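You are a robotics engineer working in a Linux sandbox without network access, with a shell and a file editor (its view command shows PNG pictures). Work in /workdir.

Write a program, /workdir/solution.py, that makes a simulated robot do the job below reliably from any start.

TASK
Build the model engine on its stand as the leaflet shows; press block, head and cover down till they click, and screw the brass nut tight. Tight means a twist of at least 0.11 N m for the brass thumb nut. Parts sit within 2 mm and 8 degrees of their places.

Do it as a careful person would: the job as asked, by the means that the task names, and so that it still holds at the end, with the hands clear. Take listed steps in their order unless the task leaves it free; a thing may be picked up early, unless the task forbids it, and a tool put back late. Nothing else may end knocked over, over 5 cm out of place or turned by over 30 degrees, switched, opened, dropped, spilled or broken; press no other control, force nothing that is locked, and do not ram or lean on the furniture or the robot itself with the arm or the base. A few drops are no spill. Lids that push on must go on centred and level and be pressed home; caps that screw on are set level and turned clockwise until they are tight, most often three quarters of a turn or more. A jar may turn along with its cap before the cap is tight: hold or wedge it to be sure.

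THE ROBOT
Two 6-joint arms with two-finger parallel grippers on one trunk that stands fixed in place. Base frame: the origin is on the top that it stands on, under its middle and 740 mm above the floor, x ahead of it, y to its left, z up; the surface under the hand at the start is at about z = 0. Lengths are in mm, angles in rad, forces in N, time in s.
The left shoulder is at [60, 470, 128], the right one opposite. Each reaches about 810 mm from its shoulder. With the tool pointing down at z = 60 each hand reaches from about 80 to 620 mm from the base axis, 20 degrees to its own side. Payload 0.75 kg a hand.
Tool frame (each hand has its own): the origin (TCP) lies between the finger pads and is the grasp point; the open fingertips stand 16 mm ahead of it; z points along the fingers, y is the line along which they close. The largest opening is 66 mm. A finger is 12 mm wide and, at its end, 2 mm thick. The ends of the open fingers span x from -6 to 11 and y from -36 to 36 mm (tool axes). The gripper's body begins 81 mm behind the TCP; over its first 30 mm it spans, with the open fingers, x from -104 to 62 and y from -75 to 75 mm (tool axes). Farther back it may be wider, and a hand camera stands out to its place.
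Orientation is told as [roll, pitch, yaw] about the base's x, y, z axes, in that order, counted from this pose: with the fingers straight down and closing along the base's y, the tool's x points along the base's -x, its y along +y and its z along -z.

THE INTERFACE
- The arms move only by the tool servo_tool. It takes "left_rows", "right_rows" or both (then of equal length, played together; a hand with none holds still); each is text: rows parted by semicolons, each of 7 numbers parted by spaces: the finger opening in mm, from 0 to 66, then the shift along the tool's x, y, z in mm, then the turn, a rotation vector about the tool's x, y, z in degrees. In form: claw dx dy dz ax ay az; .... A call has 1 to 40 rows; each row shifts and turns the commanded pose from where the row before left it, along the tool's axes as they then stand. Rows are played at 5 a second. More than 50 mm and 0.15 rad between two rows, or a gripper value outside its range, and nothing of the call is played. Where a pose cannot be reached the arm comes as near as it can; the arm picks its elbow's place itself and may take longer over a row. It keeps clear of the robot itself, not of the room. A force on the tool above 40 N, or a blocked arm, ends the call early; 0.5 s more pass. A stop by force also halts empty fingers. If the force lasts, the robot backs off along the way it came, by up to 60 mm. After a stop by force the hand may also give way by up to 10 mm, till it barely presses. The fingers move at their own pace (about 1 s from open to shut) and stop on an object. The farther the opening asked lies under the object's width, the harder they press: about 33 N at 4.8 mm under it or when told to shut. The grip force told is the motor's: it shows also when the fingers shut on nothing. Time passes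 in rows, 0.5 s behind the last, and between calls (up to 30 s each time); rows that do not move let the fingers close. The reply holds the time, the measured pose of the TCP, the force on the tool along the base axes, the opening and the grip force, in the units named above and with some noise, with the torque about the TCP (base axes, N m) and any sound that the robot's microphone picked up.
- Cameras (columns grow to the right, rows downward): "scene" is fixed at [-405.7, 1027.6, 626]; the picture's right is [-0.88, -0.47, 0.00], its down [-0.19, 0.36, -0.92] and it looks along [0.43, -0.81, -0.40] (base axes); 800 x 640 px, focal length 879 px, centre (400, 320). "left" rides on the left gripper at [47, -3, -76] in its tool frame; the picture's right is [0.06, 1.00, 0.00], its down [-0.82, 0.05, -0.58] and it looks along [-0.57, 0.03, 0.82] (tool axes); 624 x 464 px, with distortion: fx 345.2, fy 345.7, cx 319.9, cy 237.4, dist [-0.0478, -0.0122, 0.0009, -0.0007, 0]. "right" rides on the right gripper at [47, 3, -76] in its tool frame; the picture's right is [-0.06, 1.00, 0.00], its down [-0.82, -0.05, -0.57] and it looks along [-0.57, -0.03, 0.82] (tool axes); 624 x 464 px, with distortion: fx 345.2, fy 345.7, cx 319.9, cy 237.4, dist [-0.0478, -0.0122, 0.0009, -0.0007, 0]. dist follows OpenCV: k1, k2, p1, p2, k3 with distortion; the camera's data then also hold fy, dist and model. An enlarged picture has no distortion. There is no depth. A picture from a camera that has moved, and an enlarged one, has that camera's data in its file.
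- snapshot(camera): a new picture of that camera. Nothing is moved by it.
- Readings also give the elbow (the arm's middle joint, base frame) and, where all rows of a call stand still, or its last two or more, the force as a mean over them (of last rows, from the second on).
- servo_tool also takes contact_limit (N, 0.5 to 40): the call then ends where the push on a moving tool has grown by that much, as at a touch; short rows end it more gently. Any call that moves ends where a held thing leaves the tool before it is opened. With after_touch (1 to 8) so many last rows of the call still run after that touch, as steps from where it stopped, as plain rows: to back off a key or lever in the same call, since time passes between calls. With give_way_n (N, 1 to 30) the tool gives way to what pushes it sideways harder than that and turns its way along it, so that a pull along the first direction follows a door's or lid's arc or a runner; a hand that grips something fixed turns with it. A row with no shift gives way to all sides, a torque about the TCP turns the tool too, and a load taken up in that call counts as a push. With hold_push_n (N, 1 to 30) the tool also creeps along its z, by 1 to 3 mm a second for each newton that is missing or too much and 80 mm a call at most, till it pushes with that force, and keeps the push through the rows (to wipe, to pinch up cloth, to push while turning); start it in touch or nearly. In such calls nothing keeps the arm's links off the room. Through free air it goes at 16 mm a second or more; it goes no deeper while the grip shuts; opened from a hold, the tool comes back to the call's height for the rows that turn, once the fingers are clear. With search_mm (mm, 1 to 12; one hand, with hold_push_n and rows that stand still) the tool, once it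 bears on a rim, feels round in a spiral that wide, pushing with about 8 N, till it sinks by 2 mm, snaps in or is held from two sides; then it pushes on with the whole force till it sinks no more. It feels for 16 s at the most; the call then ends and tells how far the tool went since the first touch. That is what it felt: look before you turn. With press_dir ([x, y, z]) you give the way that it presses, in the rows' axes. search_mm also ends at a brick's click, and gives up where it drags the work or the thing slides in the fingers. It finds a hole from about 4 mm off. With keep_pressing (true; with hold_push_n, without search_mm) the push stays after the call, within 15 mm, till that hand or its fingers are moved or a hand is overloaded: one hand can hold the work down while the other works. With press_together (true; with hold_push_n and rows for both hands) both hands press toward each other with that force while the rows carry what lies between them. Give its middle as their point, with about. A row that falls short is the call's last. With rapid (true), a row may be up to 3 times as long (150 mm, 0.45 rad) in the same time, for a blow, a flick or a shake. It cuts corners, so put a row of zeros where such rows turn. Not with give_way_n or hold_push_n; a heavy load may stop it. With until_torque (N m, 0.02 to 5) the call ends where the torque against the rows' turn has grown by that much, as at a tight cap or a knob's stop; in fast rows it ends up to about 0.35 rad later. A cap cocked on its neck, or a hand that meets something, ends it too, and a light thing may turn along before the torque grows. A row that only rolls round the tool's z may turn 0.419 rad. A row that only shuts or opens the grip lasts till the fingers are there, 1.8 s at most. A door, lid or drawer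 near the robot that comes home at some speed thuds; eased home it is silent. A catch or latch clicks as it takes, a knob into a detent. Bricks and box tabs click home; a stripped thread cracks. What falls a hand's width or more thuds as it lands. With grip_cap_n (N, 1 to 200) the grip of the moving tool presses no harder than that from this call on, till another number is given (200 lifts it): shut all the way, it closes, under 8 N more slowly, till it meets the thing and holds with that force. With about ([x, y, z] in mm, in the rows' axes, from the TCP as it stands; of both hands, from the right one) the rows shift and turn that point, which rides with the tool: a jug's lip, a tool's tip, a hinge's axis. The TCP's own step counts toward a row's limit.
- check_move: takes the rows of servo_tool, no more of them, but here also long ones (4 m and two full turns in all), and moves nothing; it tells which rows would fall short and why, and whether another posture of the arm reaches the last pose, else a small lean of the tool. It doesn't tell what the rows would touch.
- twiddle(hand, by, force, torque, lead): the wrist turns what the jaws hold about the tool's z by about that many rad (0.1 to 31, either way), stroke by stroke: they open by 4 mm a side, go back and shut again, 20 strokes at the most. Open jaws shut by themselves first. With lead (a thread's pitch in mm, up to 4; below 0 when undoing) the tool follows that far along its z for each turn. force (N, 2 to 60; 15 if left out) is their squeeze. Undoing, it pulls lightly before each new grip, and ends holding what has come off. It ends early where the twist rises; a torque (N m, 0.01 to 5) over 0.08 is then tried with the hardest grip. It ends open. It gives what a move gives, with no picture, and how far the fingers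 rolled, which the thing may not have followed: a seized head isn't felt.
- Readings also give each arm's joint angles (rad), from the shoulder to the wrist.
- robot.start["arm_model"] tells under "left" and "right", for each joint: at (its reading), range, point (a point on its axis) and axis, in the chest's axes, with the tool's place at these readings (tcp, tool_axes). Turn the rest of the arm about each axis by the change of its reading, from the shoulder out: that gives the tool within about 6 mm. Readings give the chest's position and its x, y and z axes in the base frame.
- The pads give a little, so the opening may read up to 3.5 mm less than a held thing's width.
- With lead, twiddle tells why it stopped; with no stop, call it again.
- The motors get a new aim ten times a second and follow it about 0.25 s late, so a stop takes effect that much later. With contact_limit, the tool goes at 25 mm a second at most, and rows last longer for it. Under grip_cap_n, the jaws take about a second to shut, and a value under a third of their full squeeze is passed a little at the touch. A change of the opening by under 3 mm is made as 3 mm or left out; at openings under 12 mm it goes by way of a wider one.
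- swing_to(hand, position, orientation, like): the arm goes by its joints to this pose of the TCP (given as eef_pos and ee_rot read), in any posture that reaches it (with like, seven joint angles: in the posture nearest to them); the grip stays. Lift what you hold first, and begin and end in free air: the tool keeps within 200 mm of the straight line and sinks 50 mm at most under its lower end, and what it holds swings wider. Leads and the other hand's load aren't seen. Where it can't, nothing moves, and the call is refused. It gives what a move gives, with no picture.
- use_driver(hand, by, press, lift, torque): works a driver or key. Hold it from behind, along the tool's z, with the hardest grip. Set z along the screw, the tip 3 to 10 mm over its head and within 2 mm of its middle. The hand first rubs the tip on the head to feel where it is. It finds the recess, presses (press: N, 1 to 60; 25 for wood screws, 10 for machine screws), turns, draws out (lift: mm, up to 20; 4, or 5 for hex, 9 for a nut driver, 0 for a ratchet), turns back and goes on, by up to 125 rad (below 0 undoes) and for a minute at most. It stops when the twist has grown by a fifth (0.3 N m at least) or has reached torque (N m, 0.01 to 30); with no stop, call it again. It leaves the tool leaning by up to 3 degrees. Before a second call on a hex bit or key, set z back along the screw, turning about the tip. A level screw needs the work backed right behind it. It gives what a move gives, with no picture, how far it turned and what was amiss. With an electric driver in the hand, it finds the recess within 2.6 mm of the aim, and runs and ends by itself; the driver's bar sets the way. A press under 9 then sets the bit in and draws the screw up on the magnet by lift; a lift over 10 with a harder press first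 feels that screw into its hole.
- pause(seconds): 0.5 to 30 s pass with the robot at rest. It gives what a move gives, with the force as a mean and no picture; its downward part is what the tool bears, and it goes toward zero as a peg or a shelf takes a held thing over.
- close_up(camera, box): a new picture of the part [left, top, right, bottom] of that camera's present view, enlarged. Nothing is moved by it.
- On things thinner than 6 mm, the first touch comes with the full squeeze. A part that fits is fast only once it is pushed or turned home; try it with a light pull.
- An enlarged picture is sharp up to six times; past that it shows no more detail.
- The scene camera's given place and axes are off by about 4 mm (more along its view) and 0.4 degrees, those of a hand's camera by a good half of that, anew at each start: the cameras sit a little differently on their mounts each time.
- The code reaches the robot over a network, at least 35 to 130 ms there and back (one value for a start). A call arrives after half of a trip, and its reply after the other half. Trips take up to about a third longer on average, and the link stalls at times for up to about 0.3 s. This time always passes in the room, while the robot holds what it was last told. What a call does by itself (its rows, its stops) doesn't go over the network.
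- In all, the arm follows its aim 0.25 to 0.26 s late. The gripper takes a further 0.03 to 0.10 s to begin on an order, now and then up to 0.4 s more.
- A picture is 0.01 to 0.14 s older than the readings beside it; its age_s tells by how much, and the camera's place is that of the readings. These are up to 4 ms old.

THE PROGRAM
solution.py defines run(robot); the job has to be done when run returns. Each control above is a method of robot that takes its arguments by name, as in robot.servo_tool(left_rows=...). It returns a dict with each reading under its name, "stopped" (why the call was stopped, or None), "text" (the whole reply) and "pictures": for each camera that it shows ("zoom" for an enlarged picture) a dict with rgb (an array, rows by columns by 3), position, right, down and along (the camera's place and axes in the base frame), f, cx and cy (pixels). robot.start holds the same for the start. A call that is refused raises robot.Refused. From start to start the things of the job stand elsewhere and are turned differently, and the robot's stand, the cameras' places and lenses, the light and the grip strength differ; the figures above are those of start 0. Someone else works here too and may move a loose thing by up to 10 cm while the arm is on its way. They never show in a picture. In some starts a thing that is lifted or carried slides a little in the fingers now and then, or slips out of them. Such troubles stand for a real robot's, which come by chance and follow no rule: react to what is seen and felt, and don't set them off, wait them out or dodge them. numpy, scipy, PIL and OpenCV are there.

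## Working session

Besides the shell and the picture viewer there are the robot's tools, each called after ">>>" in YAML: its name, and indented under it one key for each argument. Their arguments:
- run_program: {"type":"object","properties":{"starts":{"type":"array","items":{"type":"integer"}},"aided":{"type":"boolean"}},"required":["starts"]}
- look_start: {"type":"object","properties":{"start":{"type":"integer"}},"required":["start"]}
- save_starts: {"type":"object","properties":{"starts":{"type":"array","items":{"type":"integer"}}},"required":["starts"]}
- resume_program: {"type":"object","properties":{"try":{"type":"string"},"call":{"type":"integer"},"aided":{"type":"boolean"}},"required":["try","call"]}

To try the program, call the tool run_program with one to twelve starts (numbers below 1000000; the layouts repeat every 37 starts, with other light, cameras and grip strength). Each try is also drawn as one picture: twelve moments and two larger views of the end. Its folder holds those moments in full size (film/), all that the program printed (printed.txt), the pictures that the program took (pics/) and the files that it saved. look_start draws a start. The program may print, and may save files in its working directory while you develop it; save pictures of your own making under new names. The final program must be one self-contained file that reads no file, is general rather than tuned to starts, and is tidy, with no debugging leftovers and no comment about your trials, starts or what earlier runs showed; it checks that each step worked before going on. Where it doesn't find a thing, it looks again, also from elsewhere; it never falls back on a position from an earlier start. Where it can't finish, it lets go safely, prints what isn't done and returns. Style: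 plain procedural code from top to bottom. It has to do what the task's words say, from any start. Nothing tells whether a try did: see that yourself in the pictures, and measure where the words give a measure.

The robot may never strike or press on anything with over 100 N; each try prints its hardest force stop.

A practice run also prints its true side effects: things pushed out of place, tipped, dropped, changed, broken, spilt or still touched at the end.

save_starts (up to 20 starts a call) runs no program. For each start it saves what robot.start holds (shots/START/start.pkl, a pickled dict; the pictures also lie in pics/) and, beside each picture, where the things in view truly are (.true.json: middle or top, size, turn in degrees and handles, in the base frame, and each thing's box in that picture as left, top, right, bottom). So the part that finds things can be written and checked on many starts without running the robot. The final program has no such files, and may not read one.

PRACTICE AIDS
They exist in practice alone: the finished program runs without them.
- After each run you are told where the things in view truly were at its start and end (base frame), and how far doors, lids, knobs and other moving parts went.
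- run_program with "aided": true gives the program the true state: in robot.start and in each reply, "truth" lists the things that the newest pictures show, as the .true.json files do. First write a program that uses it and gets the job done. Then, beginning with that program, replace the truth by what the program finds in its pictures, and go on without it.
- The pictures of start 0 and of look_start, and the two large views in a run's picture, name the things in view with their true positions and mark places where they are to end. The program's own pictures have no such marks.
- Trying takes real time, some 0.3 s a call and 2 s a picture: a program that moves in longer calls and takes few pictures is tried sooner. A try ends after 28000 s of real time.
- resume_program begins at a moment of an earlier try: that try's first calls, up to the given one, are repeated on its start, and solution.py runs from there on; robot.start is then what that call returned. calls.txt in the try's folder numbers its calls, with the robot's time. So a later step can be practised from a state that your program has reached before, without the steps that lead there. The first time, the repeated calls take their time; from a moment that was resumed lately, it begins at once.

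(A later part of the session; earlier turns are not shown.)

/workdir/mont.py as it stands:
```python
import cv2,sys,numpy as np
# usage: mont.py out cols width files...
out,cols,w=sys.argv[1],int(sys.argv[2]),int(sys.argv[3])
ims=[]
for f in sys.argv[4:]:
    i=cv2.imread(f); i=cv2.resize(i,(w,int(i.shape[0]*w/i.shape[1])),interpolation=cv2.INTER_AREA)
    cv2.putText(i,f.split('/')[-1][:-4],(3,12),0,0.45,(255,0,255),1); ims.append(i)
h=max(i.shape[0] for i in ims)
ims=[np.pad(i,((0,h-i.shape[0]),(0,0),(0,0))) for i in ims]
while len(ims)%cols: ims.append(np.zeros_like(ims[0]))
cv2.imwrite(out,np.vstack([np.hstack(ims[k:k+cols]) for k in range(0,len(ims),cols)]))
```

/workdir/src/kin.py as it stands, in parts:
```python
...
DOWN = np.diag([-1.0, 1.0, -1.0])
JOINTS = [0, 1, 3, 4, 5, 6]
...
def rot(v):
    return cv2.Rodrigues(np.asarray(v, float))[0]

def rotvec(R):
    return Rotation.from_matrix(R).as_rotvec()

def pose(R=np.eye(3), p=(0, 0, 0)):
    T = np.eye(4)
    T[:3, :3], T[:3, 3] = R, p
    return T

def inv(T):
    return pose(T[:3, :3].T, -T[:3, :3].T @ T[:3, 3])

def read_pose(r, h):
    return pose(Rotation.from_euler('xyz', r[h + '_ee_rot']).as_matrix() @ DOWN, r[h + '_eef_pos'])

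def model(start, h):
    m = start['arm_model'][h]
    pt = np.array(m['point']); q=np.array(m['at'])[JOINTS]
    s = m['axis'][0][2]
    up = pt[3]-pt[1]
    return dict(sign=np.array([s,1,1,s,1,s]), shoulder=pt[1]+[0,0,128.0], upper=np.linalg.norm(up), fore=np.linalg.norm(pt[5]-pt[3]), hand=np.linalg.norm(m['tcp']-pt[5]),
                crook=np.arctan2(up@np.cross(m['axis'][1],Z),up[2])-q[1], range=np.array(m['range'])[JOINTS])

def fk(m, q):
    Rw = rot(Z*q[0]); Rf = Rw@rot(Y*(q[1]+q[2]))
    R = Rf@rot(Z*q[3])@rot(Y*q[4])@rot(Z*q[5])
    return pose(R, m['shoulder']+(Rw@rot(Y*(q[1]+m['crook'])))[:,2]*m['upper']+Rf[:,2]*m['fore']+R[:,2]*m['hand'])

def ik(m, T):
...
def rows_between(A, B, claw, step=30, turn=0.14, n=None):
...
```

>>> run_program:
  starts: [22]

```text
start 22: the program ran to its end; ended at 200 s after 300 calls; force stops 0; side effects: none; picture: runs/007_start22/film.png
truly, at the start (base frame, mm): crankshaft middle [285.0, 223.0, 34.0], turned -90.0 degrees; piston middle [212.0, 290.0, 36.0], turned -90.0 degrees; piston middle [164.0, 243.0, 14.0], turned -1.0 degrees; piston middle [178.0, 158.0, 22.0], turned 13.0 degrees; piston middle [164.0, 336.0, 23.0], turned 163.0 degrees; camshaft middle [258.0, -208.0, 25.0], turned -90.0 degrees; camshaft middle [308.0, -208.0, 25.0], turned -90.0 degrees; spark plug boot middle [365.0, -62.0, 23.0], turned 53.0 degrees; spark plug boot middle [365.0, -234.0, 23.0], turned 92.0 degrees; spark plug boot middle [202.0, -214.0, 25.0], turned -90.0 degrees; spark plug boot middle [202.0, -256.0, 25.0], turned -90.0 degrees; air cleaner middle [388.0, -318.0, 16.0], turned -137.0 degrees; cylinder block middle [390.0, 223.0, 48.0], turned -90.0 degrees; cylinder head middle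 [411.0, 45.0, 39.0], turned -90.0 degrees; cam cover middle [420.0, -135.0, 24.0], turned -90.0 degrees; brass thumb nut middle [180.0, -323.0, 9.0], turned 118.0 degrees
truly, at the end (base frame, mm): crankshaft middle [285.0, 223.0, 34.0], turned -90.0 degrees; piston middle [212.0, 290.0, 36.0], turned -90.0 degrees; piston middle [164.0, 243.0, 14.0], turned -1.0 degrees; piston middle [178.0, 158.0, 22.0], turned 13.0 degrees; piston middle [164.0, 336.0, 23.0], turned 163.0 degrees; camshaft middle [258.0, -208.0, 25.0], turned -90.0 degrees; camshaft middle [308.0, -208.0, 25.0], turned -90.0 degrees; spark plug boot middle [365.0, -62.0, 23.0], turned 53.0 degrees; spark plug boot middle [202.0, -214.0, 25.0], turned -90.0 degrees; spark plug boot middle [202.0, -256.0, 25.0], turned -90.0 degrees; air cleaner middle [388.0, -318.0, 16.0], turned -137.0 degrees; cylinder block middle [390.0, 223.0, 48.0], turned -90.0 degrees; cylinder head middle [411.0, 45.0, 39.0], turned -90.0 degrees; cam cover middle [420.0, -135.0, 24.0], turned -90.0 degrees; brass thumb nut middle [180.0, -323.0, 9.0], turned 118.0 degrees; engine stand middle [263.0, 5.0, 76.0], turned -90.0 degrees
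stopped in row 7 (right hand): the arm was blocked (upper arm on something outside); the commanded pose is now the measured one
solution.py:42: RuntimeWarning: invalid value encountered in arccos
  lean=np.arctan2(np.hypot(w[0],w[1]),w[2])-np.arccos((a*a+d*d-b*b)/(2*a*d))
solution.py:43: RuntimeWarning: invalid value encountered in arccos
  bend=np.arccos((d*d-a*a-b*b)/(2*a*b))
```

```bash
cd /workdir; d=$(ls -d runs/* | tail -1); ls $d/pics | wc -l; python3 mont.py v/a.png 3 624 $(ls $d/pics/*.png | sed -n '4,7p;84,85p')
```

```text
398
```

View /workdir/v/a.png

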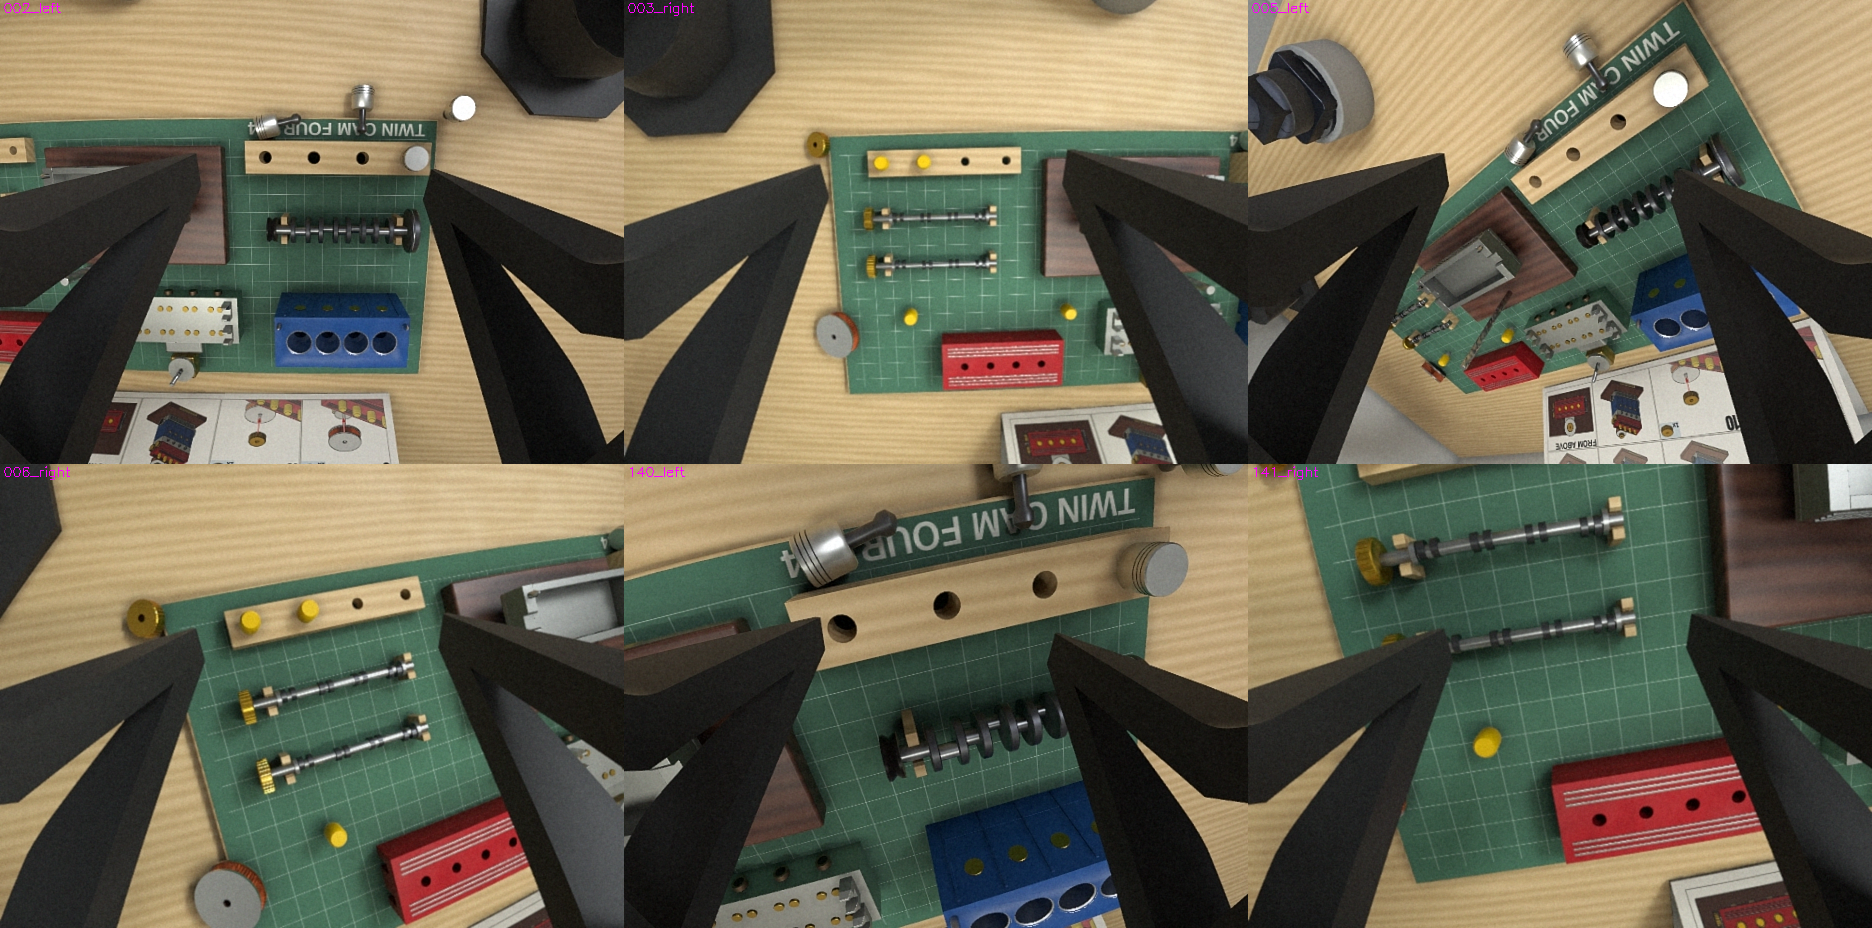

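```bash
cd /workdir; cat > src/vis0.py <<'E'
def camera(p):
    return dict(T=pose(Rotation.from_matrix(np.array([p['right'],p['down'],p['along']]).T).as_matrix(),p['position']),
                f=np.array([p['f'],p.get('fy',p['f'])]),c=np.array([p['cx'],p['cy']])-.5,dist=np.array(p.get('dist',np.zeros(5))),rgb=p['rgb'].astype(np.float32))
def project(cam,P,T=None):
    T=cam['T'] if T is None else T
    Q=(P-T[:3,3])@T[:3,:3]
    z=np.maximum(Q[...,2],1e-3)
    x,y=Q[...,0]/z,Q[...,1]/z
    k1,k2,p1,p2=cam['dist'][:4]
    r2=np.minimum(x*x+y*y,2.2); g=1+k1*r2+k2*r2*r2
    return np.stack([x*g+2*p1*x*y+p2*(r2+2*x*x),y*g+p1*(r2+2*y*y)+2*p2*x*y],-1)*cam['f']+cam['c']
def sample(img,uv):
    s=uv.shape[:-1]; m=np.clip(uv,-9,9999).reshape(s[0],-1,2).astype(np.float32)
    return cv2.remap(img,m,None,cv2.INTER_LINEAR).reshape(s+img.shape[2:])
def ortho(cam,x0,x1,y0,y1,z,s=1):
    xs=np.arange(x1,x0,-s); ys=np.arange(y1,y0,-s)
    P=np.stack(np.broadcast_arrays(xs[:,None],ys[None],z),-1).astype(float)
    return sample(cam['rgb'],project(cam,P))
E
cat > an2.py <<'E'
import pickle,sys,json
exec(open('src/kin.py').read());exec(open('src/vis0.py').read())
log=pickle.load(open('runs/007_start22/log.pkl','rb'))
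ims=[]
for c in (camera(log[0][2]['pictures']['scene']),camera(log[2][2]['pictures']['left']),camera(log[3][2]['pictures']['right'])):
    o=ortho(c,150,490,-335,345,10,.5).astype(np.uint8)[:,:,::-1].copy()
    cv2.rectangle(o,(40,40),(1320,640),(255,0,255),1); ims.append(o)
cv2.imwrite('v/a.png',np.vstack([ims[0],np.hstack([ims[1][:,:680],ims[2][:,680:]])]))
E
python3 an2.py
```

```text
(no output)
```

View /workdir/v/a.png

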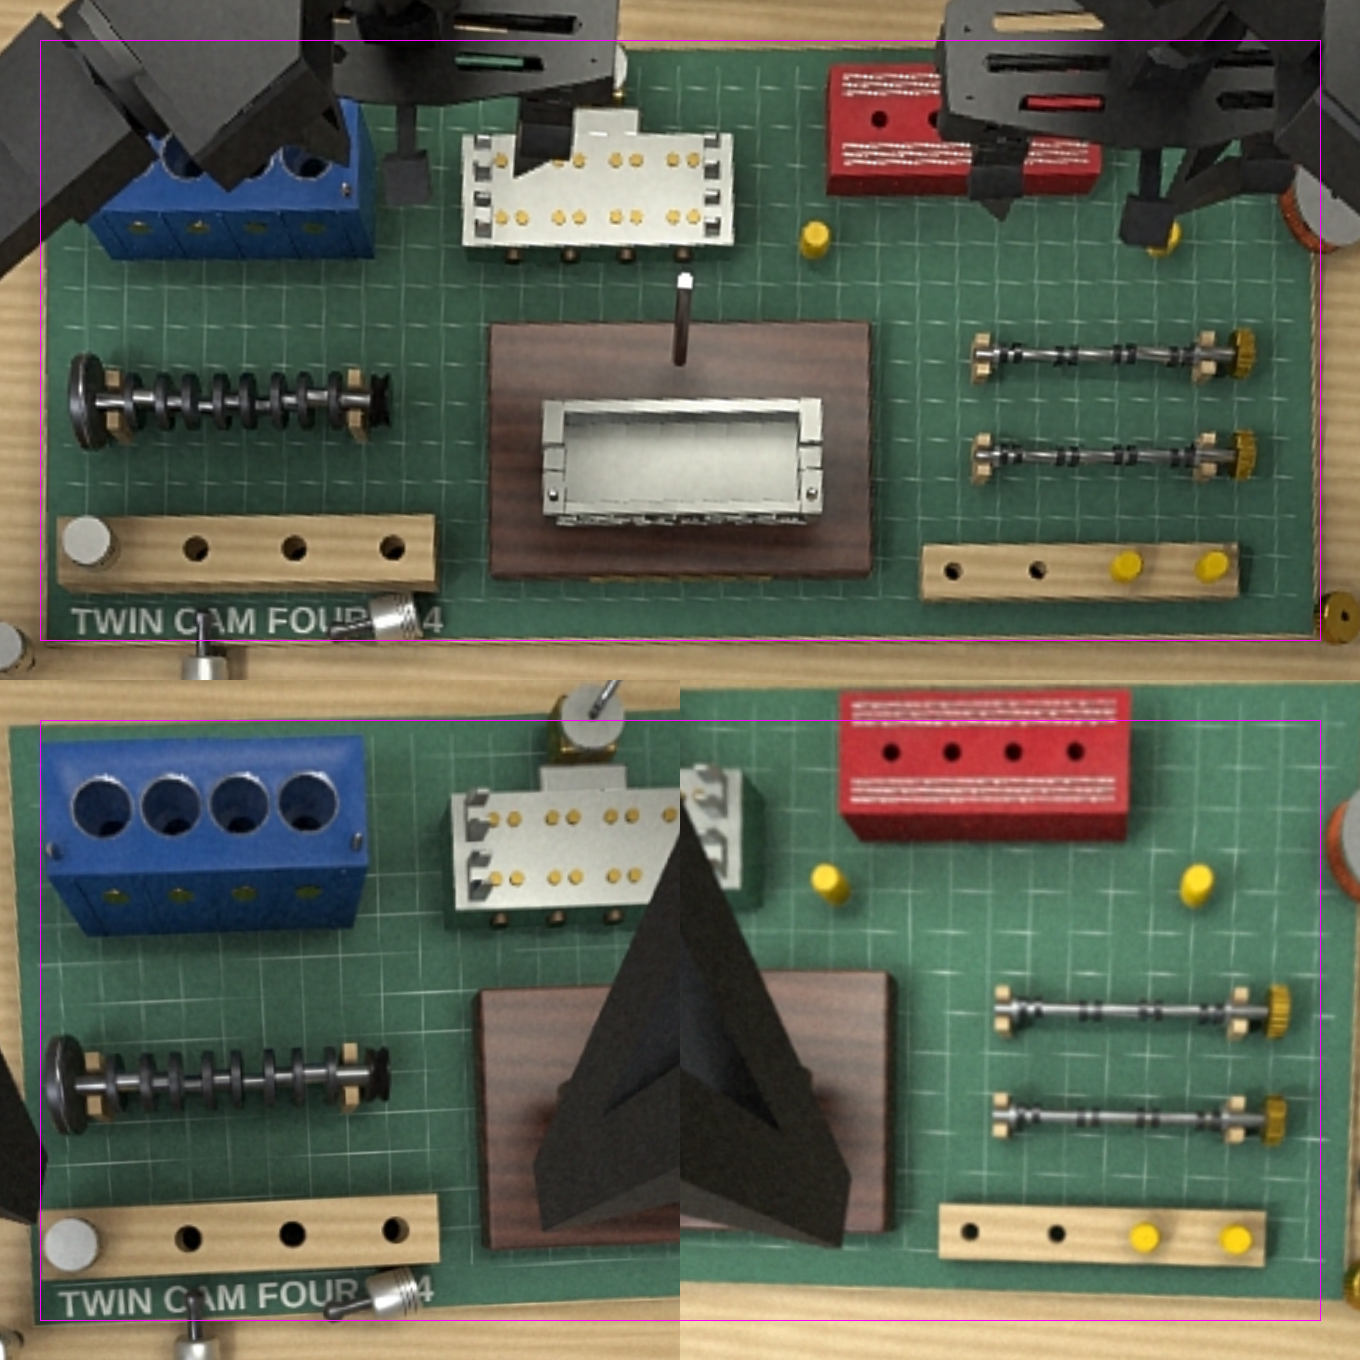

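```bash
cd /workdir; cat > src/loc0.py <<'E'
from scipy.ndimage import gaussian_filter1d
def apply(T,P): return np.asarray(P)@T[:3,:3].T+T[:3,3]
def nudge(T,d,about):
    R=rot(d[3:]); return pose(R,about-R@about+d[:3])@T
def unit(v): return v/np.maximum(np.linalg.norm(v,axis=-1,keepdims=True),1e-9)
def green(rgb):
    r,g,b=np.moveaxis(rgb,-1,0); return (g>1.3*r+3)&(g>1.02*b)&(g>35)
def grid_marks():
    P=[];D=[]
    for x in np.arange(-130,131,20.):
        for y in np.arange(-300,301,20.):
            if y<300 and not(x<-120 and y>100): P.append([x,y+10,0]);D.append(Y)
            if x<130 and not(x<-120 and y>100): P.append([x+10,y,0]);D.append(X)
    return np.array(P),np.array(D)
def rim_marks():
    P=[];D=[]
    for s in(1,-1):
        for y in np.arange(-310,311,10.): P.append([s*150,y,0]);D.append(s*Y)
        for x in np.arange(-140,141,10.): P.append([x,s*320,0]);D.append(-s*X)
    return np.array(P),np.array(D)
def solve_lines(cam,P,D,Q,T0,sig,scale):
    # P points on lines with direction D, Q = where seen under the present pose
    T=cam['T']; rays=unit((Q-T[:3,3])@T[:3,:3])
    for it,s in enumerate(scale):
        n=unit(np.cross(P-T[:3,3],D)); r=rays@T[:3,:3].T; dist=np.linalg.norm(P-T[:3,3],axis=1)
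        e=(n*r).sum(1)*cam['f'][0]
        J=np.hstack([n/dist[:,None],np.cross(r,n)])*cam['f'][0]
        w=1/(1+(e/s)**2)**2/.3**2
        d0=np.r_[T[:3,3]-T0[:3,3],rotvec(T[:3,:3]@T0[:3,:3].T)]
        Hs=J.T@(J*w[:,None])+np.diag(1/sig**2)
        T=nudge(T,-np.linalg.solve(Hs,J.T@(w*e)+d0/sig**2),T[:3,3])
    cam['T']=T
    return e,np.linalg.inv(Hs)
def localize(cam,B,coarse=True):
    T0=cam['T'].copy(); sig=np.array([8,8,8,.06,.06,.06])
    if coarse:
      for W in(40,15,6):
        P,D=rim_marks();P=apply(B,P);D=D@B[:3,:3].T;N=np.cross(D,Z)
        t=np.arange(-W-8,W+8.1,.5); c=sample(cam['rgb'],project(cam,P[:,None]+N[:,None]*t[:,None]))
        g=green(c).astype(float); wd=((c[...,0]>c[...,1]*1.03)&(c[...,0]<c[...,1]*1.6)&(c[...,1]>c[...,2]*1.1)&(c[...,0]>70)).astype(float)
        k=16; cg=np.cumsum(g,1);cw=np.cumsum(wd,1)
        sc=(cg[:,k:-k]-cg[:,:-2*k]+cw[:,2*k:]-cw[:,k:-k])/(2*k)
        i=gaussian_filter1d(sc,2).argmax(1); ok=sc.max(1)>.85
        if ok.sum()>5: solve_lines(cam,P[ok],D[ok],(P+N*(t[i+k]+.25)[:,None])[ok],T0,sig/12,[50,20,10,5,3])
    for W in(9,5,3):
        P,D=grid_marks();P=apply(B,P);D=D@B[:3,:3].T;N=np.cross(D,Z)
        uv=project(cam,P); ok=green(sample(cam['rgb'],uv)); P,D,N=P[ok],D[ok],N[ok]
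        if len(P)<5: return None
        t=np.arange(-W-2,W+2.1,.25); a=np.linspace(-8,8,17)
        c=sample(cam['rgb'],project(cam,P[:,None,None]+N[:,None,None]*t[:,None,None]+D[:,None,None]*a[:,None]))
        pr=c.sum(-1).mean(-1); rd=-gaussian_filter1d(pr,2.5,order=2)[:,8:-8]/pr.mean(1)[:,None]*6.25
        i=np.clip(rd.argmax(1),1,rd.shape[1]-2); k=np.arange(len(P)); l,m,r=rd[k,i-1],rd[k,i],rd[k,i+1]
        off=t[i+8]+.125*(r-l)/np.maximum(2*m-l-r,1e-9)
        ok=(green(c).mean((1,2))>.85)&(m>.012)&(m>=l)&(m>=r)
        Q=(P+N*off[:,None])[ok]; uv=project(cam,Q)
        e,cov=solve_lines(cam,P[ok],D[ok],Q,T0,sig,[W*2,W,W/2,W/3,W/4])
    return dict(n=(abs(e)<.8).sum(),of=len(e),rms=np.sqrt(np.mean(e[abs(e)<.8]**2)),cov=cov,P=P[ok],D=D[ok],uv=uv,e=e)
E
cat > an2.py <<'E'
import pickle,sys,json,time
for f in('kin','vis0','loc0'): exec(open(f'src/{f}.py').read())
np.set_printoptions(precision=2,suppress=True,linewidth=200)
log=pickle.load(open('runs/007_start22/log.pkl','rb'))
B=pose(p=[320,5,10]); out=[];t=time.time()
for n,(name,k,r) in enumerate(log):
    if 'left_eef_pos' in r: last={a:b for a,b in r.items() if a!='pictures'}
    if name=='snapshot':
        h=k['camera']; c=camera(r['pictures'][h]); Tc=c['T'].copy(); res=localize(c,B)
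        Tr=read_pose(last,h); Tt=c['T']@inv(Tc)@Tr
        out.append(dict(n=n,h=h,Tr=Tr,Tc=Tc,Tcam=c['T'],Tt=Tt,res=res,r=last))
        if n<64 and res and h=='left': print(n,h,res['n'],res['of'],'%.2f'%res['rms'],Tr[:3,3].round(),Tt[:3,3]-Tr[:3,3],np.degrees(rotvec(Tt[:3,:3]@Tr[:3,:3].T)),np.sqrt(np.diag(res['cov']))[:3])
print(time.time()-t)
pickle.dump(out,open('loc007.pkl','wb'))
E
python3 an2.py
```

```text
2 left 70 72 0.34 [232. 199. 298.] [-3.17  4.07  0.9 ] [-1.7  -0.18 -2.46] [1.48 1.25 0.58]
5 left 94 95 0.21 [199. 278. 240.] [-2.54  2.02  1.88] [-0.96 -0.68 -2.25] [0.91 0.61 0.76]
8 left 95 95 0.23 [291. 243. 288.] [-0.54  2.38  2.65] [-0.86 -1.3  -1.89] [1.06 0.64 0.36]
11 left 57 59 0.15 [359. 231. 186.] [-0.41  2.67  3.16] [-1.09 -1.62 -1.54] [0.68 0.3  0.28]
14 left 41 41 0.11 [195. 235. 128.] [-2.05  3.09 -0.81] [-0.16 -0.04 -2.14] [0.35 0.37 0.58]
17 left 44 44 0.25 [251. 199. 198.] [-1.84  4.52  1.2 ] [-2.03  0.59 -2.11] [0.73 0.78 0.37]
20 left 47 47 0.18 [300. 172. 248.] [-4.05  3.42  0.64] [-0.28 -0.83 -2.49] [1.57 1.17 0.75]
23 left 24 24 0.05 [229. 182. 134.] [-3.68  3.18  0.2 ] [-0.47 -0.51 -2.32] [0.63 1.09 0.86]
26 left 72 72 0.21 [312. 239. 234.] [-2.01  2.37  1.7 ] [-0.8  -1.41 -1.99] [0.9  0.49 0.38]
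29 left 66 66 0.20 [216. 324. 243.] [-2.19  1.67  1.13] [-0.47  0.89 -2.39] [0.95 0.97 0.7 ]
32 left 68 70 0.15 [250. 274. 245.] [-2.44  3.28 -0.07] [-0.94  0.03 -2.56] [0.67 0.39 0.47]
35 left 35 35 0.21 [368. 322. 173.] [0.23 3.02 2.37] [-1.89 -0.76 -1.84] [0.56 0.35 0.42]
38 left 68 68 0.20 [345. 267. 182.] [2.29 3.07 2.37] [-0.58 -1.13 -1.95] [0.54 0.29 0.74]
41 left 115 116 0.22 [286. 204. 262.] [-0.04  0.93  3.56] [-0.25 -0.52 -2.43] [0.63 0.31 0.71]
44 left 38 40 0.24 [375. 242. 199.] [-0.01  1.95  1.6 ] [-0.96  0.55 -2.27] [0.83 0.5  0.29]
47 left 51 51 0.24 [208. 299. 134.] [-0.01  2.31  0.83] [-0.45 -0.99 -2.14] [0.82 0.29 0.47]
50 left 43 43 0.26 [351. 267. 151.] [0.48 1.81 0.65] [-0.1   0.64 -2.31] [0.59 0.27 0.32]
53 left 61 61 0.25 [321. 282. 224.] [-0.25  0.64  0.88] [ 0.08  1.19 -2.35] [0.86 0.42 0.39]
56 left 73 73 0.18 [297. 292. 192.] [-0.68  1.84  0.07] [-0.51  0.49 -2.4 ] [0.67 0.23 0.38]
59 left 45 45 0.19 [243. 294. 244.] [-4.54  1.44  0.1 ] [-1.26 -0.2  -2.16] [1.7  1.45 0.76]
62 left 50 51 0.25 [224. 195. 272.] [-0.76 -0.13 -0.13] [-0.17  1.75 -2.43] [1.21 0.76 0.47]
10.969616413116455
```

```bash
cd /workdir; cat > an3.py <<'E'
import pickle,sys,json,time
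for f in('kin','vis0','loc0'): exec(open(f'src/{f}.py').read())
np.set_printoptions(precision=2,suppress=True,linewidth=200)
out=pickle.load(open('loc007.pkl','rb')); s=pickle.load(open('shots/22/start.pkl','rb'))
def skew(v): return np.cross(np.eye(3),v)
def jac(m,q):
    F=fk(m,q);J=[]
    for j in range(6):
        G=fk(m,q+1e-5*np.eye(6)[j]); J.append(np.r_[G[:3,3]-F[:3,3],rotvec(G[:3,:3]@F[:3,:3].T)]/1e-5)
    return np.array(J).T
for h in('left','right'):
    m=model(s,h); D=[o for o in out if o['h']==h and o['n']<126 and o['res'] and o['res']['n']>30]
    def feats(o,which):
        Tr=o['Tr'];q=ik(m,Tr);J=jac(m,q);R=Tr[:3,:3];F=[]
        if 't' in which: F.append(np.kron(np.eye(2),R))
        if 'j' in which: F.append(J[:,:5])
        if 'w' in which: F.append(np.eye(6))
        if 'g' in which: F.append(J[:,[1,2,3,4]]*J[2,[1,2,3,4]]/300)
        if 's' in which: F.append(J*q)
        if 'c' in which: F.append(J*np.sin(q));F.append(J*np.cos(q))
        if 'r' in which: F.append(np.eye(6)[:,3:]@np.cross(R[:,2],Z)[:,None]); F.append(np.eye(6)[:,3:]@J[3:,[1,3,4]])
        return np.hstack(F)
    for which in('','t','tw','tj','tjg','tjgs','tjgw','tjgwr','tjgwc'):
        A=[];b=[];E=[];Fs=[]
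        for o in D:
            e=np.r_[o['Tt'][:3,3]-o['Tr'][:3,3],rotvec(o['Tt'][:3,:3]@o['Tr'][:3,:3].T)]
            Ad=np.eye(6);Ad[:3,3:]=-skew(o['Tt'][:3,3]-o['Tcam'][:3,3])
            L=np.linalg.cholesky(np.linalg.inv(Ad@o['res']['cov']@Ad.T+np.diag([.04]*3+[1e-6]*3))).T
            F=feats(o,which) if which else np.zeros((6,1));A.append(L@F);b.append(L@e);E.append(e);Fs.append(F)
        x=np.linalg.lstsq(np.vstack(A),np.hstack(b),rcond=None)[0]; res=np.array(E)-np.array(Fs)@x
        print(h,which,len(D),np.sqrt((res**2).mean(0))*[1,1,1,57,57,57],np.std(np.vstack(A)@x-np.hstack(b)).round(2), x[:3], x[3:11]*57 if which in('t','tj') else '')
log=pickle.load(open('runs/007_start22/log.pkl','rb'))
for h in('left',):
  m=model(s,h);C=read_pose(s,h);O={o['n']:o for o in out};ref=None
  for n,(name,k,r) in enumerate(log):
    if name=='servo_tool':
        for row in k[h+'_rows'].split(';'):
            v=np.array(row.split(),float); C=C@pose(rot(np.radians(v[4:])),v[1:4])
        if r['stopped']: C=read_pose(r,h)
    if n in O and 122<n<285 and O[n]['h']==h:
        o=O[n]; qc=ik(m,C); ref=qc if ref is None else ref
        f=lambda a:' '.join('%5.1f'%x for x in a)
        print('%3.0f'%((qc-ref)[3]/.0015),'|',f((np.array(o['r'][h+'_joint angles'])[JOINTS]*m['sign']-qc)*1000),'|',f((ik(m,o['Tr'])-qc)*1000),'|',f(o['Tt'][:3,3]-o['Tr'][:3,3]),f(1000*rotvec(o['Tt'][:3,:3]@o['Tr'][:3,:3].T)))
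E
python3 an3.py | awk 'NR<19 || NR%2==0'
```

```text
left  37 [2.27 2.49 1.6  0.91 0.87 2.26] 14.92 [0.] 
left t 37 [2.12 1.59 1.71 0.27 0.27 0.18] 3.92 [ 1.94  1.52 -0.6 ] [ 0.38 -0.27  2.57]
left tw 37 [1.7  0.76 1.5  0.22 0.33 0.14] 2.75 [-0.35  1.28  0.06] 
left tj 37 [1.92 0.84 1.3  0.22 0.42 0.07] 2.33 [ 0.3   1.42 -1.12] [-0.15 -0.21  2.92  0.42 -0.41  0.52 -0.62 -0.19]
left tjg 37 [1.84 0.86 1.12 0.21 0.41 0.07] 2.16 [ 0.54  1.45 -1.51] 
left tjgs 37 [1.56 0.89 1.04 0.2  0.38 0.11] 1.76 [ 0.15  1.37 -0.3 ] 
left tjgw 37 [1.15 0.73 1.15 0.16 0.27 0.06] 1.46 [ 0.05  1.7  -0.64] 
left tjgwr 37 [1.12 0.72 1.12 0.16 0.26 0.06] 1.44 [-0.04  1.69 -0.1 ] 
left tjgwc 37 [1.09 0.75 1.06 0.16 0.28 0.06] 1.27 [-0.12  1.7  -0.16] 
right  41 [2.52 2.49 2.28 2.64 1.48 0.82] 17.88 [0.] 
right t 41 [2.12 2.54 2.18 1.16 1.16 0.78] 12.83 [-0.    1.39  0.49] [-2.19  0.16 -1.26]
right tw 41 [2.45 1.5  2.19 0.33 0.34 0.5 ] 7.37 [-2.98  2.07  2.13] 
right tj 41 [1.57 0.87 1.34 0.19 0.22 0.08] 2.93 [-1.58 -0.09  2.14] [-0.03 -0.02 -2.3  -1.33 -0.13  0.12  2.69  0.25]
right tjg 41 [1.55 0.74 1.11 0.18 0.24 0.08] 2.73 [-1.84 -0.01  2.2 ] 
right tjgs 41 [1.18 0.59 0.97 0.16 0.22 0.12] 2.06 [-2.43 -0.28  3.81] 
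right tjgw 41 [1.2  0.48 0.95 0.11 0.22 0.08] 2.03 [-2.77  0.66  2.03] 
right tjgwr 41 [1.07 0.51 0.96 0.12 0.18 0.07] 1.96 [-2.84  0.59  3.76] 
right tjgwc 41 [0.87 0.48 0.82 0.12 0.21 0.09] 1.51 [-3.1   0.41  3.57] 
  2 | -11.9  36.2  -9.5 -40.9 -96.9 -339.4 | -12.2  35.5  -9.0 -39.9 -97.9 -341.2 |  -1.6   3.5  -1.1  -9.6   7.6 -37.5
  5 |  -8.1  37.2  -6.3 -45.6 -97.6 -338.5 |  -8.5  36.7  -4.5 -44.7 -98.3 -338.9 |  -1.6   3.3  -1.3  -9.9   7.2 -36.6
  8 |  -9.3  36.2  -4.1 -43.3 -94.4 -340.6 | -10.5  36.8  -3.7 -43.3 -96.1 -342.3 |  -1.5   3.8  -1.0 -11.0   8.8 -37.4
 11 |  -8.5  37.2  -2.9 -43.0 -92.2 -336.7 |  -8.4  37.5  -2.1 -43.2 -93.5 -337.0 |  -1.7   3.7  -1.1 -11.4   9.0 -37.6
 14 |  -6.7  35.1  -0.6 -47.6 -93.0 -337.8 |  -6.6  34.8  -1.5 -47.8 -93.2 -337.6 |  -1.8   3.8  -0.8 -10.7   9.2 -37.6
 17 |  -7.9  34.1  -0.4 -47.3 -89.8 -339.9 |  -6.8  33.5  -0.3 -47.0 -91.5 -339.3 |  -1.7   3.6  -0.8 -11.2   9.4 -38.4
 17 |  -3.9  37.1  -5.4 -45.3 -84.8 -333.9 |  -3.8  39.0  -6.8 -44.2 -84.1 -334.9 |  -1.7   3.7  -0.9 -10.9   9.7 -36.8
 14 |  -4.7  43.1  -7.6 -42.6 -84.0 -331.8 |  -4.5  44.7  -8.5 -40.8 -85.0 -332.7 |  -1.8   3.6  -0.9 -11.1   9.4 -37.4
 11 |  -5.5  51.2  -9.9 -43.0 -88.2 -331.7 |  -5.6  51.2 -11.8 -43.1 -87.7 -332.6 |  -2.0   3.0  -1.0  -8.9   7.5 -35.6
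  8 |  -6.3  55.2 -12.1 -40.3 -91.4 -331.6 |  -6.3  56.4 -13.3 -39.0 -91.8 -332.0 |  -1.6   3.5  -1.0 -12.1  10.2 -37.5
  5 |  -8.1  61.2 -14.3 -35.6 -90.6 -331.5 |  -8.6  61.1 -13.9 -35.4 -91.3 -333.1 |  -1.5   3.3  -0.7 -10.4  10.5 -36.4
  2 | -10.9  62.2 -13.5 -31.9 -92.9 -339.4 | -10.4  62.6 -13.0 -32.5 -94.1 -341.4 |  -1.3   3.8  -1.3 -12.6   9.4 -38.3
 -2 |  -9.8  63.3 -15.7 -36.2 -92.2 -335.3 | -10.7  62.6 -14.9 -35.6 -92.9 -337.4 |  -1.8   3.8  -1.2 -11.7   8.2 -38.3
 -5 | -11.7  64.3 -15.9 -31.5 -91.5 -335.2 | -12.3  63.5 -15.6 -30.8 -92.5 -336.7 |  -1.8   3.8  -1.0 -11.3   8.2 -38.0
 -8 | -14.6  59.3 -13.0 -30.9 -99.8 -344.1 | -14.6  59.7 -13.8 -29.9 -99.1 -343.9 |  -1.7   3.9  -0.8 -13.7   8.8 -38.7
-11 | -16.5  64.3 -15.2 -26.2 -99.1 -342.0 | -17.2  64.6 -14.8 -25.4 -98.5 -342.4 |  -1.7   4.0  -0.9 -14.2   8.7 -38.9
-14 | -15.4  66.3 -17.4 -33.4 -98.4 -339.9 | -16.4  66.6 -16.8 -31.9 -98.9 -342.3 |  -1.9   3.5  -0.8 -11.7   7.7 -37.8
-17 | -16.3  69.3 -17.5 -28.7 -97.8 -338.8 | -16.0  68.1 -17.2 -27.1 -98.3 -341.4 |  -1.5   3.8  -1.0 -12.8   8.2 -39.7
-17 | -19.3  63.3 -17.5 -28.7 -102.8 -342.8 | -19.9  63.3 -17.6 -27.0 -102.3 -343.5 |  -1.9   2.8  -1.3  -7.5   5.4 -35.5
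-14 | -19.4  56.3 -13.4 -31.4 -103.4 -342.9 | -18.7  56.1 -14.2 -31.1 -102.9 -343.6 |  -2.0   4.3  -0.3 -14.0   8.7 -39.9
-11 | -18.5  50.3 -11.2 -34.2 -99.1 -343.0 | -19.1  49.3 -11.2 -34.8 -100.7 -345.9 |  -2.1   3.7  -0.8 -13.1   7.8 -38.9
 -8 | -17.6  44.3 -11.0 -37.9 -99.8 -345.1 | -18.4  43.9 -10.6 -36.3 -100.0 -347.0 |  -1.7   3.3  -1.4 -10.1   6.2 -37.5
 -5 | -16.7  43.3  -8.9 -35.5 -96.5 -344.2 | -17.0  42.7  -8.7 -35.0 -97.5 -345.1 |  -1.8   3.8  -1.2 -11.2   7.7 -37.8
 -2 | -17.8  39.3  -6.7 -40.2 -97.2 -346.3 | -17.4  40.0  -8.2 -39.5 -97.7 -348.2 |  -1.7   3.5  -1.4 -11.0   6.3 -38.6
  2 | -13.9  43.2  -6.5 -40.9 -92.9 -343.4 | -14.5  42.9  -6.7 -41.0 -92.8 -345.1 |  -1.5   3.9  -1.3 -12.6   8.1 -39.6
  5 | -10.1  37.2  -6.3 -45.6 -93.6 -341.5 |  -9.9  37.9  -5.4 -45.0 -94.4 -342.7 |  -1.7   3.4  -1.5 -10.1   6.1 -37.2
  6 | -10.7  38.2  -6.2 -45.0 -94.0 -337.6 | -10.0  37.1  -5.6 -43.8 -95.5 -337.1 |  -1.8   3.7  -0.6 -12.2   9.0 -37.6
```

```bash
cd /workdir; cat > exp3.py <<'E'
import pickle, os, time, sys
def run(robot):
    log=[('start',{}, robot.start)]
    def call(name,**k):
        r=getattr(robot,name)(**k)
        log.append((name,k,r)); return r
    H=('left','right')
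    M={h:model(robot.start,h) for h in H}; C={h:read_pose(robot.start,h) for h in H}
    def go(G,claw=66,n=None,still=0):
        n=n or max(len(rows_between(C[h],G[h],claw)) for h in H)
        r=call('servo_tool',**{h+'_rows':';'.join(rows_between(C[h],G[h],claw,n=n)+['%f 0 0 0 0 0 0'%claw]*still) for h in H}); C.update(G)
        if r['stopped']: print(r['stopped'])
    rng=np.random.default_rng(0)
    G={h:pose(rot(Z*s*.5)@DOWN,[300,s*140,180]) for h,s in zip(H,(1,-1))}
    go(G)
    q0={h:ik(M[h],G[h]) for h in H}
    db=np.array([6,14,7,8,5,4])*1e-3
    for k in list(range(1,21))+list(range(19,-21,-1))+list(range(-19,21))+list(range(19,-1,-1)):
        go({h:fk(M[h],q0[h]+k*db/6*[1,1,-1,1,1,1]) for h in H})
    for i in range(90):
        d=rng.normal(size=6)*db*1.5
        go({h:fk(M[h],q0[h]+d) for h in H}); go(C)
    pickle.dump(log,open('log.pkl','wb'))
E
cat src/kin.py exp3.py > solution.py
cat > plot.py <<'E'
import numpy as np,cv2
COL=[(255,0,0),(0,0,255),(0,150,0),(0,0,0),(200,0,200),(0,160,200)]
def panel(series,w=480,h=300,title='',dots=True,line=True):
    im=np.full((h,w,3),255,np.uint8)
    xs=np.hstack([s[0] for s in series]);ys=np.hstack([s[1] for s in series])
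    x0,x1,y0,y1=xs.min(),xs.max()+1e-9,ys.min(),ys.max()+1e-9
    f=lambda x,y:(int(40+(x-x0)/(x1-x0)*(w-50)),int(h-20-(y-y0)/(y1-y0)*(h-35)))
    for y in np.linspace(y0,y1,5): cv2.line(im,f(x0,y),f(x1,y),(225,)*3); cv2.putText(im,'%.3g'%y,(0,f(x0,y)[1]+3),0,.35,(0,0,0))
    for x in np.linspace(x0,x1,5): cv2.putText(im,'%.3g'%x,(f(x,y0)[0]-12,h-4),0,.35,(0,0,0))
    for s,c in zip(series,COL*5):
        P=[f(*p) for p in zip(*s)]
        if line: cv2.polylines(im,[np.array(P,np.int32)],False,c,1,cv2.LINE_AA)
        if dots:
            for p in P: cv2.circle(im,p,1,c,-1)
    cv2.putText(im,title,(45,11),0,.4,(0,0,0)); return im
def grid(ps,cols,out):
    while len(ps)%cols: ps.append(np.zeros_like(ps[0]))
    cv2.imwrite(out,np.vstack([np.hstack(ps[k:k+cols]) for k in range(0,len(ps),cols)]))
E
```

```text
(no output)
```

>>> run_program:
  starts: [22]

```text
start 22: the program ran to its end; ended at 261 s after 301 calls; force stops 0; side effects: none; picture: runs/008_start22/film.png
truly, at the start (base frame, mm): crankshaft middle [285.0, 223.0, 34.0], turned -90.0 degrees; piston middle [212.0, 290.0, 36.0], turned -90.0 degrees; piston middle [164.0, 243.0, 14.0], turned -1.0 degrees; piston middle [178.0, 158.0, 22.0], turned 13.0 degrees; piston middle [164.0, 336.0, 23.0], turned 163.0 degrees; camshaft middle [258.0, -208.0, 25.0], turned -90.0 degrees; camshaft middle [308.0, -208.0, 25.0], turned -90.0 degrees; spark plug boot middle [365.0, -62.0, 23.0], turned 53.0 degrees; spark plug boot middle [365.0, -234.0, 23.0], turned 92.0 degrees; spark plug boot middle [202.0, -214.0, 25.0], turned -90.0 degrees; spark plug boot middle [202.0, -256.0, 25.0], turned -90.0 degrees; air cleaner middle [388.0, -318.0, 16.0], turned -137.0 degrees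; cylinder block middle [390.0, 223.0, 48.0], turned -90.0 degrees; cylinder head middle [411.0, 45.0, 39.0], turned -90.0 degrees; cam cover middle [420.0, -135.0, 24.0], turned -90.0 degrees; brass thumb nut middle [180.0, -323.0, 9.0], turned 118.0 degrees
truly, at the end (base frame, mm): crankshaft middle [285.0, 223.0, 34.0], turned -90.0 degrees; piston middle [212.0, 290.0, 36.0], turned -90.0 degrees; piston middle [164.0, 243.0, 14.0], turned -1.0 degrees; piston middle [178.0, 158.0, 22.0], turned 13.0 degrees; piston middle [164.0, 336.0, 23.0], turned 163.0 degrees; camshaft middle [258.0, -208.0, 25.0], turned -90.0 degrees; camshaft middle [308.0, -208.0, 25.0], turned -90.0 degrees; spark plug boot middle [365.0, -62.0, 23.0], turned 53.0 degrees; spark plug boot middle [365.0, -234.0, 23.0], turned 92.0 degrees; spark plug boot middle [202.0, -214.0, 25.0], turned -90.0 degrees; spark plug boot middle [202.0, -256.0, 25.0], turned -90.0 degrees; air cleaner middle [388.0, -318.0, 16.0], turned -137.0 degrees; cylinder block middle [390.0, 223.0, 48.0], turned -90.0 degrees; cylinder head middle [411.0, 45.0, 39.0], turned -90.0 degrees; cam cover middle [420.0, -135.0, 24.0], turned -90.0 degrees; brass thumb nut middle [180.0, -323.0, 9.0], turned 118.0 degrees
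```

```bash
cd /workdir; cat > an4.py <<'E'
import pickle,sys,json,time,glob
from plot import *
for f in('kin','vis0','loc0'): exec(open(f'src/{f}.py').read())
np.set_printoptions(precision=2,suppress=True,linewidth=200)
log=pickle.load(open('runs/008_start22/log.pkl','rb'));s=log[0][2];ps=[]
for h in('left',):
  m=model(s,h);C=read_pose(s,h);QC=[];Q=[];QJ=[];PC=[];PR=[]
  for n,(name,k,r) in enumerate(log):
    if name=='servo_tool':
        for row in k[h+'_rows'].split(';'):
            v=np.array(row.split(),float); C=C@pose(rot(np.radians(v[4:])),v[1:4])
        QC.append(ik(m,C));Q.append(ik(m,read_pose(r,h)));QJ.append(np.array(r[h+'_joint angles'])[JOINTS]*m['sign']);PC.append(C[:3,3]);PR.append(r[h+'_eef_pos'])
  ref=QC[0];QC,Q,QJ=[(np.array(a)-ref)*1000 for a in(QC,Q,QJ)]
  for j in range(6): ps.append(panel([(QC[:121,j],(QJ-QC)[:121,j]),(QC[:121,j],(Q-QC)[:121,j])],title=f'ramp j{j} err vs cmd'))
  for j in range(6): ps.append(panel([((QC[121::2]-Q[120:-1:2])[:,j],(Q[121::2]-QC[121::2])[:,j]),((QC[121::2]-Q[120:-1:2])[:,j],(Q[122::2]-QC[121::2])[:,j])],title=f'step j{j}: q-qc vs qc-qprev',line=False))
grid(ps,3,'v/a.png')
E
python3 an4.py
```

```text
(no output)
```

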